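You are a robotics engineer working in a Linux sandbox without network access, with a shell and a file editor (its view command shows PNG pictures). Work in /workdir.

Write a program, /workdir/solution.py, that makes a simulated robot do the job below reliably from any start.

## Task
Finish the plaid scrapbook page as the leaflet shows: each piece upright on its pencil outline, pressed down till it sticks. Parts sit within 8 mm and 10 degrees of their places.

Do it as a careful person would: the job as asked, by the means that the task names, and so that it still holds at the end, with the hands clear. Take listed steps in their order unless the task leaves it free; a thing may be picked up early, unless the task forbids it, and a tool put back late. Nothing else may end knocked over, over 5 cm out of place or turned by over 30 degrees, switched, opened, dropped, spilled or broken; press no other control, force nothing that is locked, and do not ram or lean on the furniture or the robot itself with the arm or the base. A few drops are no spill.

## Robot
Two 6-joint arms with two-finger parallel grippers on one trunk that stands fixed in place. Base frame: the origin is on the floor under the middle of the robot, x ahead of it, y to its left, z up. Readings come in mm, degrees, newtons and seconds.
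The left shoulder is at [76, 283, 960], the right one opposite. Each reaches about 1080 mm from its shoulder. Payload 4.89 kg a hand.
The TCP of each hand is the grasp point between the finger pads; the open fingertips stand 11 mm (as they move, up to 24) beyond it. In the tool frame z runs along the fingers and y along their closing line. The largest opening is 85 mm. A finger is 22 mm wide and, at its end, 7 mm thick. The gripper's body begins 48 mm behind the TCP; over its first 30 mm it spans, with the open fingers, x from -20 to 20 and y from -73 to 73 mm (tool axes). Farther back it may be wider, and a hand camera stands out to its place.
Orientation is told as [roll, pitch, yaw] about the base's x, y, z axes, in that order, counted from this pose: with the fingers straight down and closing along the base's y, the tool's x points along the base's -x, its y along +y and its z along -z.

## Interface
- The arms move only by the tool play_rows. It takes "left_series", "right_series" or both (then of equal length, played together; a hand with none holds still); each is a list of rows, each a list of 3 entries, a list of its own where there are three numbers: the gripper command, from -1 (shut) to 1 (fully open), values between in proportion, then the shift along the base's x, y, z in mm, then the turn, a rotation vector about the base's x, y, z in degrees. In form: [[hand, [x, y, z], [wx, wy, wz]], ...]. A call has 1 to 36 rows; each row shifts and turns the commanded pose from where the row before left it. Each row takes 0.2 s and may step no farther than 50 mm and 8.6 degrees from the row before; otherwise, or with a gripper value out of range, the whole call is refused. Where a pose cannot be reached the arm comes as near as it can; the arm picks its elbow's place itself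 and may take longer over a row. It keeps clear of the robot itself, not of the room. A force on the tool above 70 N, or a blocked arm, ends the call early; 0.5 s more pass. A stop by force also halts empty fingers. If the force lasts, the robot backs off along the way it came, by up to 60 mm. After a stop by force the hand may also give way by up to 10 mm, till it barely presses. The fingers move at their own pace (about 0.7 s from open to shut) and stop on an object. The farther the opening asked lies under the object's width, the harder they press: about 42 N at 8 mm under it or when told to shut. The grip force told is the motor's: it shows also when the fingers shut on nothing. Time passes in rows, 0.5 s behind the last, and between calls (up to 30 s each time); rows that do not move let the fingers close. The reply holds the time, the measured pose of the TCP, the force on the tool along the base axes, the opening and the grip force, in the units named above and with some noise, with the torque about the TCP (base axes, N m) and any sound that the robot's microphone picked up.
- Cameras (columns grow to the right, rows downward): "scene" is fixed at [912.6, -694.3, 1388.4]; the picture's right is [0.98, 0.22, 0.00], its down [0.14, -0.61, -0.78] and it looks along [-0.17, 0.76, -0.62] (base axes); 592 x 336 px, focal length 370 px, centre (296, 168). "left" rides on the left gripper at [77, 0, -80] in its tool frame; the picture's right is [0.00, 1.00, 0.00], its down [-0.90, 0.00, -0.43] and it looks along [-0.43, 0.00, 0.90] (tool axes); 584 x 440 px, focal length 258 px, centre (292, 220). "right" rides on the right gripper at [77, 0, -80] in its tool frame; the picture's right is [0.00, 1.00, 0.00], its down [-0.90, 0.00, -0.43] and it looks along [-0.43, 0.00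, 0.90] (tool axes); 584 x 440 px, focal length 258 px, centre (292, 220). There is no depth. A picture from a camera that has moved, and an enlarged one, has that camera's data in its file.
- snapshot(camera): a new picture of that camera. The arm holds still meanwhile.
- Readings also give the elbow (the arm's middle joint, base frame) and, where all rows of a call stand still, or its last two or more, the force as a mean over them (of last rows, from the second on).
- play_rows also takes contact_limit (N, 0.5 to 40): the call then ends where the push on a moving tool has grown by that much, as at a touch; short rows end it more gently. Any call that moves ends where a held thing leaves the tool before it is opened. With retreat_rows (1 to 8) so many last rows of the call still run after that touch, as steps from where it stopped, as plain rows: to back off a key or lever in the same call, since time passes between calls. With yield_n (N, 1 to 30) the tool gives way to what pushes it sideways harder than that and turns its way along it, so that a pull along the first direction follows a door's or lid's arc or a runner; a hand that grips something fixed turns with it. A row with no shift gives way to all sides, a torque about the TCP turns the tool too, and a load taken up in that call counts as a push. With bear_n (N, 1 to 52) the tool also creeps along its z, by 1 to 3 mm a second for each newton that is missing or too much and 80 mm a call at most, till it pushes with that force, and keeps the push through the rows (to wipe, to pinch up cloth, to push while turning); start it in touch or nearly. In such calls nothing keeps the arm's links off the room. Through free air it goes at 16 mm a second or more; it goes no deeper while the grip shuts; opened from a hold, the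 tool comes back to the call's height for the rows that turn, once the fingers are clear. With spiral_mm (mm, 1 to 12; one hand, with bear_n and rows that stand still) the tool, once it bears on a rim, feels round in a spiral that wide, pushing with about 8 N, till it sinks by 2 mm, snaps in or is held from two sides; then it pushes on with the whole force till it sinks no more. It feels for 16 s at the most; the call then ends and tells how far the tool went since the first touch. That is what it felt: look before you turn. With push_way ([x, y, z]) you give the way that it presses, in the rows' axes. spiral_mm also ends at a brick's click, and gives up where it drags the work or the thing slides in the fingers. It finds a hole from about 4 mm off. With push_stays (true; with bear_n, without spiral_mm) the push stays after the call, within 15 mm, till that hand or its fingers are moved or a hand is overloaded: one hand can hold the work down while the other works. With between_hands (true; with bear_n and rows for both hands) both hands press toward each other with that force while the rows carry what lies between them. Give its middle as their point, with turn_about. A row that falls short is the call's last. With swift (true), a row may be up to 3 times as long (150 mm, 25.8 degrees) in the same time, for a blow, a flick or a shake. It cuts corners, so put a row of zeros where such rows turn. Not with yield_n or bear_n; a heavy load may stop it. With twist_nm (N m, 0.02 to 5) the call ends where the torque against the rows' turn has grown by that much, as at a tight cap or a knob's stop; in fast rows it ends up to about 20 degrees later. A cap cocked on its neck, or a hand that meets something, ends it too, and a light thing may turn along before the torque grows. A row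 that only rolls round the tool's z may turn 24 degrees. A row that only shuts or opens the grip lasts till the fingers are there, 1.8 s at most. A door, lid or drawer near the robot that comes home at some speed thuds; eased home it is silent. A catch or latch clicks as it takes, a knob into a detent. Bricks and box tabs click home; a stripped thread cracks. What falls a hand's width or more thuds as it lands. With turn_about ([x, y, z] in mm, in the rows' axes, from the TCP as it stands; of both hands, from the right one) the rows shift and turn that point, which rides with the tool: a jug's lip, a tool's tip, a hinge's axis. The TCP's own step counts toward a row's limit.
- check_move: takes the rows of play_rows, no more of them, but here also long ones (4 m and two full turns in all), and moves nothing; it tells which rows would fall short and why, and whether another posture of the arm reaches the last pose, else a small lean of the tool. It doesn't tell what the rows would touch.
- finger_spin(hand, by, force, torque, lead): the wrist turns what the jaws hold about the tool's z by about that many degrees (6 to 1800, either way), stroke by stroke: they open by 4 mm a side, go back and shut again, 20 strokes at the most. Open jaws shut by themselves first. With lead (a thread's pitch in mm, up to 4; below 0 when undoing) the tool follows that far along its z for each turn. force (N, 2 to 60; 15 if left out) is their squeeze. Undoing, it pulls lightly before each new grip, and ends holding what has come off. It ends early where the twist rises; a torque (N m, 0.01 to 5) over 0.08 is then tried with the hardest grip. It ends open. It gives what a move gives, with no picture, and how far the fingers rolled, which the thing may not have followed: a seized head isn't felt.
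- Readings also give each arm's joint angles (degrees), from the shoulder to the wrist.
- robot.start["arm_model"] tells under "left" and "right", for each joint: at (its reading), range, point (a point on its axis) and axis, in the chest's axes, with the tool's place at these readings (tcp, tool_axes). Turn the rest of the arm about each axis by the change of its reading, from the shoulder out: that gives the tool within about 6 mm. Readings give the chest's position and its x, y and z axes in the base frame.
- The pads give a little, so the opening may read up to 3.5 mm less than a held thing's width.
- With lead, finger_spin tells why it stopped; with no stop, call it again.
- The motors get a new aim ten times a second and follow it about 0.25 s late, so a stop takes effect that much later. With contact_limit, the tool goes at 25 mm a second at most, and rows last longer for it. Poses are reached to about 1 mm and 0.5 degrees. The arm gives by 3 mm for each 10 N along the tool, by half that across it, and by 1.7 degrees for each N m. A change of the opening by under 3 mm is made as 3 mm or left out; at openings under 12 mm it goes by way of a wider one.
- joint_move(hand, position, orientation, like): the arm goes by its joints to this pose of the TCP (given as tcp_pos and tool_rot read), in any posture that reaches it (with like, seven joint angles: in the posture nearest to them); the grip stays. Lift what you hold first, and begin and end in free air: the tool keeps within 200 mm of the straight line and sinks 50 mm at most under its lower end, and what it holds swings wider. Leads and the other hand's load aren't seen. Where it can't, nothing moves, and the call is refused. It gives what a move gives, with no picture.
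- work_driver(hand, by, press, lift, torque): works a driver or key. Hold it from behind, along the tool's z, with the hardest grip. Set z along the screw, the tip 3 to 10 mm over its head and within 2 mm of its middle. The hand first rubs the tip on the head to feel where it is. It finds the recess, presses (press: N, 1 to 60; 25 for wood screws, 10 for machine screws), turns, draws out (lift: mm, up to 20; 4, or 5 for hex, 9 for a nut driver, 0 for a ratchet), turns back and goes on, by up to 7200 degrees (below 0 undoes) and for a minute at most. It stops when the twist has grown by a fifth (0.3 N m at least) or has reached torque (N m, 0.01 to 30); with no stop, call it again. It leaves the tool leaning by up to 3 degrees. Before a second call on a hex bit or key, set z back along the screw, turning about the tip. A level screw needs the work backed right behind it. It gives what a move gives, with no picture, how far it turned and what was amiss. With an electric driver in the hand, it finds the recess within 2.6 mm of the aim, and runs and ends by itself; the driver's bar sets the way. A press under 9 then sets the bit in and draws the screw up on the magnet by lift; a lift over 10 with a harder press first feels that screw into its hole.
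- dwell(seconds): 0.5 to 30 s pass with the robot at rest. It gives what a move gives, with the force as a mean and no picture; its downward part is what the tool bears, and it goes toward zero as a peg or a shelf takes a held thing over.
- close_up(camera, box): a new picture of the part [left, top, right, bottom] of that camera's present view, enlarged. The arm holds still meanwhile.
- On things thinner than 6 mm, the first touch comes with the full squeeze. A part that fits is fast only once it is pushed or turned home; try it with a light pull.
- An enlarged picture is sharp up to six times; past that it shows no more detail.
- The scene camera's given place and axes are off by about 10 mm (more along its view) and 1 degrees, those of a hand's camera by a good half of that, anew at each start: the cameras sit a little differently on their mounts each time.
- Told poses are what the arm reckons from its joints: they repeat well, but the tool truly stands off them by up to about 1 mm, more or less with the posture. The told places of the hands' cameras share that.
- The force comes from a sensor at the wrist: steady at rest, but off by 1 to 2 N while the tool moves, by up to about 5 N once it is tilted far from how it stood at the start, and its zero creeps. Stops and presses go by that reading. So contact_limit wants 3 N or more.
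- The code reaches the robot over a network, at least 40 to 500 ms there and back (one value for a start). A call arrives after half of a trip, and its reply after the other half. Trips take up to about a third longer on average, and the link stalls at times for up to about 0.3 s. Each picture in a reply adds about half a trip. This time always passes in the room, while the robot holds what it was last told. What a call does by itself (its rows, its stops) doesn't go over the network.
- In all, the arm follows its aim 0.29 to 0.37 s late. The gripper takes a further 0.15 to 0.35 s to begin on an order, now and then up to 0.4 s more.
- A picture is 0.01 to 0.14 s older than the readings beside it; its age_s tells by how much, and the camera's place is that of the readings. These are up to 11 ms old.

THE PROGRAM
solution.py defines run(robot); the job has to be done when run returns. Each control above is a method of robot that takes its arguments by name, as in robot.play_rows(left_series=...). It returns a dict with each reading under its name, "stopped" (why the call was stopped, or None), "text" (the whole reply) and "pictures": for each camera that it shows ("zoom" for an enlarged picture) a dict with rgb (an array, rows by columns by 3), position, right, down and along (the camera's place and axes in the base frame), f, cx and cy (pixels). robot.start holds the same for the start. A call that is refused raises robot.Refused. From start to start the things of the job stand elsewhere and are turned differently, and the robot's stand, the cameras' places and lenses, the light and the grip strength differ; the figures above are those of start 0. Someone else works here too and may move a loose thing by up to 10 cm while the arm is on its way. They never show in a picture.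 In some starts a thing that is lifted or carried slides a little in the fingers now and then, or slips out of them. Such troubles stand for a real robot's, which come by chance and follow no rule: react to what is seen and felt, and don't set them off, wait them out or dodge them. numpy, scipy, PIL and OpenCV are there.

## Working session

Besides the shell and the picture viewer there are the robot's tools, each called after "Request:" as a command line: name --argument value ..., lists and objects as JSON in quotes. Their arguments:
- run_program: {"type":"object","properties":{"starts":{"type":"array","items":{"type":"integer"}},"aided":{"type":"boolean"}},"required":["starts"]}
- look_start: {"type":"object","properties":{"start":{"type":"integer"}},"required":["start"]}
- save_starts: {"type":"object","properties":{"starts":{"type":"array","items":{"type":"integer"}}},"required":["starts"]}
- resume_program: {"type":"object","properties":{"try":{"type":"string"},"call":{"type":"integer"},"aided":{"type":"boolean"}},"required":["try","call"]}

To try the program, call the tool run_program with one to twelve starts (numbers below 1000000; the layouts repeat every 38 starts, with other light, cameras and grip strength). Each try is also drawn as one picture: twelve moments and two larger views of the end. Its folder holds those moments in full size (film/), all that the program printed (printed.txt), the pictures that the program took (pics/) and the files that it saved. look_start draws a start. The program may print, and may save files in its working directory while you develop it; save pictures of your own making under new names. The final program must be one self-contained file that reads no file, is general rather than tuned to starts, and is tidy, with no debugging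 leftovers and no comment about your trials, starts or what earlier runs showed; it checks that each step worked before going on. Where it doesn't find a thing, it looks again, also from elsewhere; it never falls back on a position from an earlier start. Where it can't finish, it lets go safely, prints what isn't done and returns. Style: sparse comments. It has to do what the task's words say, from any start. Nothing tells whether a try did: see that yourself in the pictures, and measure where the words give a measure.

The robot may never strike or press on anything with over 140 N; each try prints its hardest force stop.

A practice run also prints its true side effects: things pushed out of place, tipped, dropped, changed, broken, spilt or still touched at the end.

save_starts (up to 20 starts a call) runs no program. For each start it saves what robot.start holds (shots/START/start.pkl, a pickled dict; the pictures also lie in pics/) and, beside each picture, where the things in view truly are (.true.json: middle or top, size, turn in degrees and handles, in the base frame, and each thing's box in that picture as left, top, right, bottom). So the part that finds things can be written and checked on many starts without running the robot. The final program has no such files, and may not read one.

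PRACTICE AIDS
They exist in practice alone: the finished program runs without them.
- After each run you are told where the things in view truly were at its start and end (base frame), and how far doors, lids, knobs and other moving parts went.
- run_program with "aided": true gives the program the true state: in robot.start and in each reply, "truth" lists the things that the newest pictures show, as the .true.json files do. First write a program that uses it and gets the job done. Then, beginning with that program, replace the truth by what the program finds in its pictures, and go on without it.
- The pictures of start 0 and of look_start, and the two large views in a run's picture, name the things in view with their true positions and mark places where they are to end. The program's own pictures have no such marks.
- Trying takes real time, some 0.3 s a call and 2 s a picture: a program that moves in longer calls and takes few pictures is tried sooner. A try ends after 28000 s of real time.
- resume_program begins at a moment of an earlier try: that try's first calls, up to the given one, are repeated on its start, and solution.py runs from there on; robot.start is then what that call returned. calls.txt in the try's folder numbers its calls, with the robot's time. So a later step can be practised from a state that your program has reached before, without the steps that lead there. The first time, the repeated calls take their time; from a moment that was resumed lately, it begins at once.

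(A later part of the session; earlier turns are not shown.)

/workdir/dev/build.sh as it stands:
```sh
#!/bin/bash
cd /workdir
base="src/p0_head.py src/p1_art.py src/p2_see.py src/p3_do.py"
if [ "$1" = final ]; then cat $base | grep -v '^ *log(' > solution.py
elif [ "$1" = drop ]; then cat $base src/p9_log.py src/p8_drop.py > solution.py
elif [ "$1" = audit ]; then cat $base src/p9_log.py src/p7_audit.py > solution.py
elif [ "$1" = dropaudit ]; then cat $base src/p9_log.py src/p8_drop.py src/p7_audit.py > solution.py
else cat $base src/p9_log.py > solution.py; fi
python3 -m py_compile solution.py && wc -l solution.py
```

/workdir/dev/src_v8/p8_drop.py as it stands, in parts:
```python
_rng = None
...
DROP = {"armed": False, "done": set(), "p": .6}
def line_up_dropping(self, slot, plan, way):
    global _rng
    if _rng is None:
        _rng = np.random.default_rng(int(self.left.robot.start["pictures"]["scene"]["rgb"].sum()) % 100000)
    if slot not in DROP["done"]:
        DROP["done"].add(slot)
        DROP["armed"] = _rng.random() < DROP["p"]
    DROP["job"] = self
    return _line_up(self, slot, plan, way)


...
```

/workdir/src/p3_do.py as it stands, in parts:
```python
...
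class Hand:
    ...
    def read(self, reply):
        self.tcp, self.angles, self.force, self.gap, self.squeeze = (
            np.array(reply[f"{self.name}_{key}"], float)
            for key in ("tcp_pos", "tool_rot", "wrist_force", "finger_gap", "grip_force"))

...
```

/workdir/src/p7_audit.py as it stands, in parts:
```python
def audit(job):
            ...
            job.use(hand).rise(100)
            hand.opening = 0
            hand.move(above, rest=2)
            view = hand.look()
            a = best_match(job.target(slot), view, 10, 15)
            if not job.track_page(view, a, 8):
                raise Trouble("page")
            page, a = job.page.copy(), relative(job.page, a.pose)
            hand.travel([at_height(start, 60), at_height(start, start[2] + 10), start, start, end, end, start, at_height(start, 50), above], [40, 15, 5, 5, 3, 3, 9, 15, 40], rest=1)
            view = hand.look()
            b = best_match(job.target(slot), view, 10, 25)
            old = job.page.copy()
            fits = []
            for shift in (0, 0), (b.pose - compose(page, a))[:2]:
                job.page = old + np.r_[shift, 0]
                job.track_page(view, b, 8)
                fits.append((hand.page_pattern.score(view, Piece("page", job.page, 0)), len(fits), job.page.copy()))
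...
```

Request:
run_program --starts '[602,600,608,609,604,607]'

```text
start 602: the program ran to its end; ended at 2751 s after 1161 calls; force stops 0; side effects: none; picture: runs/072_start602/film.png
truly, at the start (base frame, mm): chipboard bauble middle [601.0, 184.0, 755.0], turned -45.0 degrees; striped ornament middle [527.0, 109.0, 755.0], turned -45.0 degrees; chipboard bell middle [453.0, 35.0, 755.0], turned -45.0 degrees; chipboard bow middle [647.0, 131.0, 755.0], turned -45.0 degrees; chipboard bow middle [576.0, 60.0, 755.0], turned -45.0 degrees; chipboard bow middle [505.0, -11.0, 755.0], turned -45.0 degrees; matted snapshot middle [509.0, 233.0, 755.0], turned -45.0 degrees; matted snapshot middle [407.0, 131.0, 755.0], turned -45.0 degrees; title banner middle [1008.0, -216.0, 755.0], turned -45.0 degrees; letter j tile middle [969.0, -304.0, 755.0], turned -45.0 degrees; letter u tile middle [877.0, -212.0, 755.0], turned -45.0 degrees; letter l tile middle [1015.0, -350.0, 755.0], turned -45.0 degrees; letter y tile middle [923.0, -258.0, 755.0], turned -45.0 degrees; date tag middle [824.0, -308.0, 755.0], turned -45.0 degrees; snowflake disc middle [891.0, -375.0, 755.0], turned -45.0 degrees; snowflake disc middle [939.0, -423.0, 755.0], turned -45.0 degrees
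truly, at the end (base frame, mm): striped ornament middle [739.0, -157.0, 750.0], turned -46.0 degrees; chipboard bell middle [454.0, 36.0, 755.0], turned -45.0 degrees; chipboard bow middle [648.0, 131.0, 755.0], turned -45.0 degrees; chipboard bow middle [577.0, 60.0, 755.0], turned -45.0 degrees; chipboard bow middle [506.0, -10.0, 755.0], turned -45.0 degrees; matted snapshot middle [510.0, 234.0, 755.0], turned -45.0 degrees; matted snapshot middle [408.0, 131.0, 755.0], turned -45.0 degrees; title banner middle [1009.0, -215.0, 755.0], turned -45.0 degrees; letter j tile middle [970.0, -303.0, 755.0], turned -45.0 degrees; letter u tile middle [878.0, -212.0, 755.0], turned -45.0 degrees; letter l tile middle [661.0, -52.0, 750.0], turned -46.0 degrees; letter y tile middle [924.0, -258.0, 755.0], turned -45.0 degrees; date tag middle [825.0, -307.0, 755.0], turned -45.0 degrees; snowflake disc middle [654.0, -155.0, 750.0], turned -46.0 degrees; snowflake disc middle [940.0, -422.0, 755.0], turned -45.0 degrees; project board middle [719.0, -81.0, 746.0], turned -45.0 degrees
{'nudged': 150, 'untouched': 1}

start 600: the program ran to its end; ended at 2699 s after 1161 calls; force stops 0; side effects: none; picture: runs/072_start600/film.png
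truly, at the start (base frame, mm): chipboard bauble middle [566.0, 290.0, 755.0], turned -45.0 degrees; striped ornament middle [492.0, 216.0, 755.0], turned -45.0 degrees; chipboard bell middle [417.0, 141.0, 755.0], turned -45.0 degrees; chipboard bow middle [611.0, 237.0, 755.0], turned -45.0 degrees; chipboard bow middle [541.0, 166.0, 755.0], turned -45.0 degrees; chipboard bow middle [470.0, 95.0, 755.0], turned -45.0 degrees; matted snapshot middle [474.0, 339.0, 755.0], turned -45.0 degrees; matted snapshot middle [371.0, 237.0, 755.0], turned -45.0 degrees; title banner middle [972.0, -110.0, 755.0], turned -45.0 degrees; letter j tile middle [933.0, -198.0, 755.0], turned -45.0 degrees; letter u tile middle [841.0, -106.0, 755.0], turned -45.0 degrees; letter l tile middle [979.0, -244.0, 755.0], turned -45.0 degrees; letter y tile middle [887.0, -152.0, 755.0], turned -45.0 degrees; date tag middle [788.0, -202.0, 755.0], turned -45.0 degrees; snowflake disc middle [856.0, -269.0, 755.0], turned -45.0 degrees; snowflake disc middle [904.0, -317.0, 755.0], turned -45.0 degrees
truly, at the end (base frame, mm): chipboard bauble middle [567.0, 290.0, 755.0], turned -45.0 degrees; striped ornament middle [715.0, -43.0, 750.0], turned -44.0 degrees; chipboard bow middle [612.0, 238.0, 755.0], turned -45.0 degrees; title banner middle [973.0, -109.0, 755.0], turned -45.0 degrees; letter j tile middle [934.0, -197.0, 755.0], turned -45.0 degrees; letter u tile middle [842.0, -105.0, 755.0], turned -45.0 degrees; letter l tile middle [635.0, 60.0, 751.0], turned -45.0 degrees; letter y tile middle [888.0, -151.0, 755.0], turned -45.0 degrees; date tag middle [789.0, -201.0, 755.0], turned -45.0 degrees; snowflake disc middle [630.0, -43.0, 750.0], turned -44.0 degrees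; snowflake disc middle [904.0, -316.0, 755.0], turned -45.0 degrees; project board middle [683.0, 26.0, 746.0], turned -45.0 degrees; plaid layout middle [702.0, 47.0, 747.0], turned -45.0 degrees; leaflet middle [836.0, 292.0, 873.0], turned -49.0 degrees
{'nudged': 150}

start 608: the program ran to its end; ended at 2785 s after 1161 calls; force stops 0; side effects: none; picture: runs/072_start608/film.png
truly, at the start (base frame, mm): chipboard bauble middle [601.0, 325.0, 755.0], turned -45.0 degrees; striped ornament middle [527.0, 251.0, 755.0], turned -45.0 degrees; chipboard bell middle [453.0, 177.0, 755.0], turned -45.0 degrees; chipboard bow middle [647.0, 272.0, 755.0], turned -45.0 degrees; chipboard bow middle [576.0, 201.0, 755.0], turned -45.0 degrees; chipboard bow middle [505.0, 131.0, 755.0], turned -45.0 degrees; matted snapshot middle [509.0, 375.0, 755.0], turned -45.0 degrees; matted snapshot middle [407.0, 272.0, 755.0], turned -45.0 degrees; title banner middle [1008.0, -74.0, 755.0], turned -45.0 degrees; letter j tile middle [969.0, -163.0, 755.0], turned -45.0 degrees; letter u tile middle [877.0, -71.0, 755.0], turned -45.0 degrees; letter l tile middle [1015.0, -209.0, 755.0], turned -45.0 degrees; letter y tile middle [923.0, -117.0, 755.0], turned -45.0 degrees; date tag middle [824.0, -166.0, 755.0], turned -45.0 degrees; snowflake disc middle [891.0, -233.0, 755.0], turned -45.0 degrees; snowflake disc middle [939.0, -281.0, 755.0], turned -45.0 degrees
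truly, at the end (base frame, mm): striped ornament middle [739.0, -16.0, 751.0], turned -48.0 degrees; chipboard bell middle [453.0, 178.0, 755.0], turned -45.0 degrees; chipboard bow middle [648.0, 273.0, 755.0], turned -45.0 degrees; chipboard bow middle [577.0, 202.0, 755.0], turned -45.0 degrees; chipboard bow middle [506.0, 131.0, 755.0], turned -45.0 degrees; matted snapshot middle [407.0, 273.0, 755.0], turned -45.0 degrees; title banner middle [1009.0, -74.0, 755.0], turned -45.0 degrees; letter j tile middle [970.0, -162.0, 755.0], turned -45.0 degrees; letter u tile middle [878.0, -70.0, 755.0], turned -45.0 degrees; letter l tile middle [661.0, 90.0, 750.0], turned -47.0 degrees; letter y tile middle [924.0, -116.0, 755.0], turned -45.0 degrees; date tag middle [825.0, -165.0, 755.0], turned -45.0 degrees; snowflake disc middle [651.0, -12.0, 750.0], turned -48.0 degrees; snowflake disc middle [940.0, -281.0, 755.0], turned -45.0 degrees; project board middle [719.0, 61.0, 746.0], turned -45.0 degrees; plaid layout middle [727.0, 74.0, 747.0], turned -47.0 degrees
{'nudged': 150, 'untouched': 3}

start 609: the program ran to its end; ended at 2914 s after 1161 calls; force stops 0; side effects: none; picture: runs/072_start609/film.png
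truly, at the start (base frame, mm): chipboard bauble middle [566.0, 290.0, 755.0], turned -45.0 degrees; striped ornament middle [492.0, 216.0, 755.0], turned -45.0 degrees; chipboard bell middle [417.0, 141.0, 755.0], turned -45.0 degrees; chipboard bow middle [611.0, 237.0, 755.0], turned -45.0 degrees; chipboard bow middle [541.0, 166.0, 755.0], turned -45.0 degrees; chipboard bow middle [470.0, 95.0, 755.0], turned -45.0 degrees; matted snapshot middle [474.0, 339.0, 755.0], turned -45.0 degrees; matted snapshot middle [371.0, 237.0, 755.0], turned -45.0 degrees; title banner middle [972.0, -110.0, 755.0], turned -45.0 degrees; letter j tile middle [933.0, -198.0, 755.0], turned -45.0 degrees; letter u tile middle [841.0, -106.0, 755.0], turned -45.0 degrees; letter l tile middle [979.0, -244.0, 755.0], turned -45.0 degrees; letter y tile middle [887.0, -152.0, 755.0], turned -45.0 degrees; date tag middle [788.0, -202.0, 755.0], turned -45.0 degrees; snowflake disc middle [856.0, -269.0, 755.0], turned -45.0 degrees; snowflake disc middle [904.0, -317.0, 755.0], turned -45.0 degrees
truly, at the end (base frame, mm): chipboard bauble middle [567.0, 291.0, 755.0], turned -45.0 degrees; striped ornament middle [709.0, -52.0, 750.0], turned -43.0 degrees; chipboard bell middle [418.0, 142.0, 755.0], turned -45.0 degrees; chipboard bow middle [612.0, 238.0, 755.0], turned -45.0 degrees; chipboard bow middle [542.0, 167.0, 755.0], turned -45.0 degrees; chipboard bow middle [471.0, 96.0, 755.0], turned -45.0 degrees; matted snapshot middle [475.0, 340.0, 755.0], turned -45.0 degrees; matted snapshot middle [372.0, 238.0, 755.0], turned -45.0 degrees; title banner middle [973.0, -109.0, 755.0], turned -45.0 degrees; letter j tile middle [934.0, -197.0, 755.0], turned -45.0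 degrees; letter u tile middle [842.0, -105.0, 755.0], turned -45.0 degrees; letter l tile middle [625.0, 46.0, 750.0], turned -43.0 degrees; letter y tile middle [888.0, -151.0, 755.0], turned -45.0 degrees; date tag middle [789.0, -201.0, 755.0], turned -45.0 degrees; snowflake disc middle [623.0, -57.0, 750.0], turned -42.0 degrees; project board middle [683.0, 26.0, 746.0], turned -45.0 degrees
{'nudged': 150, 'untouched': 1}

start 604: the program ran to its end; ended at 2859 s after 1161 calls; force stops 0; side effects: none; picture: runs/072_start604/film.png
truly, at the start (base frame, mm): chipboard bauble middle [566.0, 219.0, 755.0], turned -45.0 degrees; striped ornament middle [492.0, 145.0, 755.0], turned -45.0 degrees; chipboard bell middle [417.0, 71.0, 755.0], turned -45.0 degrees; chipboard bow middle [611.0, 166.0, 755.0], turned -45.0 degrees; chipboard bow middle [541.0, 95.0, 755.0], turned -45.0 degrees; chipboard bow middle [470.0, 25.0, 755.0], turned -45.0 degrees; matted snapshot middle [474.0, 269.0, 755.0], turned -45.0 degrees; matted snapshot middle [371.0, 166.0, 755.0], turned -45.0 degrees; title banner middle [972.0, -180.0, 755.0], turned -45.0 degrees; letter j tile middle [933.0, -269.0, 755.0], turned -45.0 degrees; letter u tile middle [841.0, -177.0, 755.0], turned -45.0 degrees; letter l tile middle [979.0, -315.0, 755.0], turned -45.0 degrees; letter y tile middle [887.0, -223.0, 755.0], turned -45.0 degrees; date tag middle [788.0, -272.0, 755.0], turned -45.0 degrees; snowflake disc middle [856.0, -339.0, 755.0], turned -45.0 degrees; snowflake disc middle [904.0, -388.0, 755.0], turned -45.0 degrees
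truly, at the end (base frame, mm): chipboard bauble middle [567.0, 220.0, 755.0], turned -45.0 degrees; striped ornament middle [715.0, -120.0, 750.0], turned -43.0 degrees; chipboard bell middle [418.0, 72.0, 755.0], turned -45.0 degrees; chipboard bow middle [612.0, 167.0, 755.0], turned -45.0 degrees; chipboard bow middle [542.0, 96.0, 755.0], turned -45.0 degrees; chipboard bow middle [471.0, 25.0, 755.0], turned -45.0 degrees; matted snapshot middle [372.0, 167.0, 755.0], turned -45.0 degrees; title banner middle [973.0, -180.0, 755.0], turned -45.0 degrees; letter j tile middle [934.0, -268.0, 755.0], turned -45.0 degrees; letter u tile middle [842.0, -176.0, 755.0], turned -45.0 degrees; letter l tile middle [633.0, -19.0, 750.0], turned -44.0 degrees; letter y tile middle [888.0, -222.0, 755.0], turned -45.0 degrees; date tag middle [789.0, -272.0, 755.0], turned -45.0 degrees; snowflake disc middle [629.0, -122.0, 750.0], turned -43.0 degrees; snowflake disc middle [905.0, -387.0, 755.0], turned -45.0 degrees; project board middle [683.0, -45.0, 746.0], turned -45.0 degrees
{'nudged': 150}

start 607: the program ran to its end; ended at 2647 s after 1161 calls; force stops 0; side effects: none; picture: runs/072_start607/film.png
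truly, at the start (base frame, mm): chipboard bauble middle [566.0, 360.0, 755.0], turned -45.0 degrees; striped ornament middle [492.0, 286.0, 755.0], turned -45.0 degrees; chipboard bell middle [417.0, 212.0, 755.0], turned -45.0 degrees; chipboard bow middle [611.0, 307.0, 755.0], turned -45.0 degrees; chipboard bow middle [541.0, 237.0, 755.0], turned -45.0 degrees; chipboard bow middle [470.0, 166.0, 755.0], turned -45.0 degrees; matted snapshot middle [474.0, 410.0, 755.0], turned -45.0 degrees; matted snapshot middle [371.0, 308.0, 755.0], turned -45.0 degrees; title banner middle [972.0, -39.0, 755.0], turned -45.0 degrees; letter j tile middle [933.0, -127.0, 755.0], turned -45.0 degrees; letter u tile middle [841.0, -35.0, 755.0], turned -45.0 degrees; letter l tile middle [979.0, -173.0, 755.0], turned -45.0 degrees; letter y tile middle [887.0, -81.0, 755.0], turned -45.0 degrees; date tag middle [788.0, -131.0, 755.0], turned -45.0 degrees; snowflake disc middle [856.0, -198.0, 755.0], turned -45.0 degrees; snowflake disc middle [904.0, -246.0, 755.0], turned -45.0 degrees
truly, at the end (base frame, mm): chipboard bauble middle [567.0, 361.0, 755.0], turned -45.0 degrees; striped ornament middle [715.0, 23.0, 750.0], turned -44.0 degrees; chipboard bow middle [612.0, 308.0, 755.0], turned -45.0 degrees; title banner middle [973.0, -38.0, 755.0], turned -45.0 degrees; letter j tile middle [934.0, -126.0, 755.0], turned -45.0 degrees; letter u tile middle [842.0, -34.0, 755.0], turned -45.0 degrees; letter l tile middle [634.0, 123.0, 750.0], turned -43.0 degrees; letter y tile middle [888.0, -80.0, 755.0], turned -45.0 degrees; date tag middle [789.0, -130.0, 755.0], turned -45.0 degrees; snowflake disc middle [631.0, 20.0, 751.0], turned -43.0 degrees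; snowflake disc middle [905.0, -245.0, 755.0], turned -45.0 degrees; project board middle [683.0, 96.0, 746.0], turned -45.0 degrees; plaid layout middle [701.0, 112.0, 747.0], turned -43.0 degrees; leaflet middle [930.0, 322.0, 873.0], turned -44.0 degrees
{'nudged': 150}
```

```bash
cd /workdir; dev/build.sh final; cmp solution.py dev/sol_v9.py && echo same; awk 'length>120' solution.py | wc -l; grep -nE "log\(|open\(|truth" solution.py; ls runs | tail -3; cat runs/072_*/out.txt | awk '{n++; if ($NF>m) m=$NF} END {print n, "max slid", m}'
```

```text
1167 solution.py
same
0
244:    return np.log(np.float32(rgb) + BLACK) @ MIX.T
250:    return np.minimum(model @ UNMIX.T + gain, np.log(255 + BLACK)) @ MIX.T
072_start607
072_start608
072_start609
900 max slid 0.4
```

```bash
cd /workdir; sed -n 455,665p src/p3_do.py
```

```text
        log("grip", hand.gap, hand.squeeze, "low", stance[2] - hand.stance[2], hand.force, _)
        if not hand.holds or abs(hand.gap - grasp.width) > 3.5:
            self.misses += 1
            hand.set_fingers(plan.opening)
            raise Trouble("the fingers missed it")
        self.misses = 0

    def peel(self, plan):
        """Tip a piece off what it may have stuck to, toward the middle of the page."""
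        piece, grasp = plan.piece, plan.grasp
        downhill = spin(piece.pose[2] + grasp.closing)[:, 0]
        downhill *= np.copysign(1, downhill @ (self.page - piece.pose)[:2])
        lift = 1 + (grasp.width / 2 + 7) * np.sin(np.radians(PEEL))
        tipped = piece._replace(top=piece.top + lift, lean=piece.lean + PEEL * spin(90) @ downhill)
        plan.hand.move(pinch(tipped, grasp), steps=2)

    def way_round(self, piece, target, goal):
        """Stances that take a piece round the others rather than over them, where there is room."""
        ends = np.array([relative(self.page, end.pose)[:2] for end in (piece, target)])
        places = grid(np.ptp(ends[:, 0]) / 2 + 70, 125, 12).reshape(-1, 2) + [ends[:, 0].mean(), 0]
        places = np.vstack([ends, places])

        def stance(place):
            return goal + np.r_[placed(self.page, place) - target.pose[:2], 0, 0, 0, 0]

        tolls = np.array([1. if self.spare_reach(self.hand, stance(place)) > 5 else 1000 for place in places])
        others = [(other, 2) for other in self.loose if other is not piece] + [(other, 1) for other in self.laid()]
        for other, weight in others:
            corners = (footprint(other) - self.page[:2]) @ spin(self.page[2])
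            gaps = np.maximum(corners.min(0) - places, places - corners.max(0)) - outline(piece.kind).max(0)
            tolls += weight * np.clip(10 - gaps.max(1), 0, 10)
        return [stance(place) for place in cheapest_way(places, tolls)]

    def carry(self, goal, way=()):
        hand = self.hand
        level = max(hand.stance[2] + 14, tip_drop(hand.gap, *goal[3:5]) + CARRY)
        aloft = [at_height(stance, level) for stance in (hand.stance, *way, goal)]
        hand.move(*aloft, goal, steps=[5] + [30] * (len(way) + 1) + [7], rest=2)

    def line_up(self, slot, plan, way):
        """Carry the piece until a look shows it just over its outline."""
        hand, grasp, leeway = plan.hand, plan.grasp, 3
        seat = pinch(self.target(slot), grasp)
        in_hand = relative(self.target(slot).pose, seat[[0, 1, 5]])

        def aim(tips):
            x, y, yaw = compose(self.target(slot).pose, in_hand)
            return np.r_[x, y, tip_drop(grasp.width, *seat[3:5]) + tips, seat[3:5], yaw]

        for _ in range(4):
            self.carry(aim(HOVER), way)
            view, way = hand.look(), ()
            expected = self.target(slot)._replace(top=ON_PAGE + hand.stance[2] - seat[2])
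            held = best_match(expected, view, 15, 30, WEAK_MATCH)
            in_hand = relative(held.pose, hand.stance[[0, 1, 5]])
            if not self.track_page(view, held, leeway):
                hand.rise()
                self.overview()
                leeway = 8
            elif self.sits(slot, held, 6, 6):
                log("held", held.score, relative(self.target(slot).pose, held.pose))
                return hand.move(aim(ON_PAGE + 1.3))
            log("again", held.score, relative(self.target(slot).pose, held.pose))
        raise Trouble("it couldn't be lined up")

    def lay(self, slot, plan):
        """Take a piece to its outline and set it down; tells how it lies then."""
        hand, piece, target = plan.hand, plan.piece, self.target(slot)
        way = self.way_round(piece, target, pinch(target, plan.grasp))
        self.pick(plan)
        source = hand.stance
        try:
            if not self.at_home(piece):
                self.loosened |= {slot for slot in self.stuck if may_touch(piece, self.target(slot))}
                self.peel(plan)
            self.line_up(slot, plan, way)
        except Trouble:
            if hand.holds:
                self.carry(at_height(source, source[2] + 5))
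            raise
        # With no room beside the outline, the fingertips stay above the neighbours.
        if not plan.tight:
            hand.lower(hand.stance[2] - HOVER, 1.5)
        log("down", hand.tips, hand.force, plan.tight)
        hand.set_fingers(hand.gap + 4)
        hand.move(*(at_height(hand.stance, hand.stance[2] + up) for up in (6, 35)), steps=(3, 15), rest=2)
        view = hand.look()
        lying = best_match(self.target(slot), view, 15, 30)
        self.confirm(slot, lying, view, 5, 6)
        log("lying", lying.score, relative(self.target(slot).pose, lying.pose))
        return self.note(piece, lying)

    def bear_on(self, piece):
        """Press with a corner of the shut fingers, to which a piece can't cling as to their flat ends.

        The hand gives way sideways so as not to push the page along.
        """
        hand = self.hand
        hand.set_fingers(0)
        stances = [corner_at(piece.pose[:2], ON_PAGE + 2, *lean, hand.angles[2]) for lean in product((-9, 9), (-7, 7))]
        stance = max(stances, key=lambda stance: self.spare_reach(hand, stance))
        hand.move(at_height(stance, hand.stance[2]), stance, steps=(30, 9))
        for _ in range(2):
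            hand.play(np.zeros((6, 6)), bear_n=PRESS_FORCE, yield_n=1, push_way=[0, 0, -1])
            log("press", hand.force, hand.tips, hand.angles, self.spare_reach(hand, stance))
            if hand.force[2] > .75 * PRESS_FORCE and -3 < hand.tips - ON_PAGE < 1:
                return hand.travel([drawn_back(hand.stance, 110)], 14, rest=1)
        raise Trouble("it wasn't pressed flat")

    def press(self, slot, piece):
        """Press a piece down until a look shows that it has stayed as it lay."""
        for _ in range(4):
            place = (piece.kind, *relative(self.page, piece.pose))
            self.bear_on(piece)
            view = self.hand.look()
            try:
                piece = best_match(piece, view, 12, 20)
            except Trouble:
                print(f"{piece.kind}: it didn't stay on the page")
                continue
            self.confirm(slot, piece, view, 6.5, 8)
            log("stayed", piece.kind, piece.score, relative(self.target(place).pose, piece.pose))
            if self.sits(place, piece, 2, 3):
                return
        raise Trouble("it doesn't stick")

    def attach(self, slot):
        """Get a piece onto its outline and press it down; tells whether that went without a hitch."""
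        tried = []
        for attempt in range(ATTEMPTS):
            try:
                if attempt:
                    self.find_again(slot[0])
                plan = self.plan(slot, tried)
                if plan is None:
                    raise Trouble("it wasn't found where a hand can take it")
                tried += [plan.grasp[:3], (plan.hand, plan.grasp.flip)]
                plan = self.approach(plan)
                piece = plan.piece
                if not (self.sits(slot, piece, 3, 4) and piece.top == ON_PAGE):
                    piece = self.lay(slot, plan)
                self.press(slot, piece)
                self.loose = [other for other in self.loose if other is not piece]
                self.stuck.append(slot)
                return attempt == 0
            except Trouble as trouble:
                print(f"{slot[0]}: {trouble}")
                log("TROUBLE", slot[0], trouble)
                self.hand.let_go()
        raise Trouble(f"the {slot[0]} couldn't be put in place")

    def review(self):
        """Look at the page and strike off the pieces that don't sit on their outlines."""
        doubtful = list(self.stuck)
        view = self.overview()
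        for place in (), (-70, 0, 220, 90, 15), (70, 0, 220, 90, 15):
            if doubtful and place:
                view = self.over_page(*place)
            for slot in list(doubtful):
                found = matches(self.target(slot), view, (10, 10), 15, False, 1.5, 2)
                log("review", slot[0], [(round(p.score, 2), relative(self.target(slot).pose, p.pose)) for p in found[:1]])
                if any(piece.score > FAIR_MATCH and self.sits(slot, piece, 6.5, 8) for piece in found):
                    doubtful.remove(slot)
        self.stuck = [slot for slot in self.stuck if slot not in doubtful]

    def press_again(self):
        """Press the pieces that a fallen one may have pulled loose as it was lifted."""
        for slot in [slot for slot in self.stuck if slot in self.loosened]:
            try:
                self.press(slot, self.target(slot))
            except Trouble as trouble:
                print(f"{slot[0]}: {trouble}")
                self.stuck.remove(slot)
                self.hand.rise()
        self.loosened.clear()

    def next_slot(self):
        """Of the first unfinished step, the piece hardest to reach, while the fingers have most room."""
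        for step in STEPS:
            plans = {slot: self.plan(slot, []) for slot in step if slot not in self.stuck}
            if plans:
                return max(plans, key=lambda slot: plans[slot].grasp.tilt if plans[slot] else 0)

    def make_page(self):
        self.set_up()
        self.survey()
        for _ in range(len(SLOTS) + 5):
            smooth = self.attach(self.next_slot())
            if not smooth or self.loosened or len(self.stuck) == len(SLOTS):
                self.review()
                self.press_again()
            if len(self.stuck) == len(SLOTS):
                return


def run(robot):
    job = Job(robot)
    try:
        job.make_page()
    except (Trouble, robot.Refused) as trouble:
        print("stopping:", trouble)
    try:
        job.hand.let_go()
        job.hand.park()
    except robot.Refused as trouble:
        print("the hand couldn't be drawn back:", trouble)
    missing = [slot[0] for slot in SLOTS if slot not in job.stuck]
    print("Not done: " + ", ".join(missing) if missing else "All pieces are pressed down on their outlines.")
```

```bash
cd /workdir; python3 - <<'EOF'
p='src/p7_audit.py'
s=open(p).read()
s=s.replace("[40, 15, 5, 5, 3, 3, 9, 15, 40]","[40, 15, 5, 5, 1.0, 3, 9, 15, 40]")
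open(p,'w').write(s)
p='src/p8_drop.py'
s=open(p).read()
s=s.replace('''        DROP["armed"] = _rng.random() < DROP["p"]
''','''        DROP["armed"] = _rng.random() < DROP["p"]
    else:
        DROP["armed"] = _rng.random() < .15
''').replace('"p": .6','"p": .45')
open(p,'w').write(s)
EOF
dev/build.sh dropaudit
```

```text
1323 solution.py
```

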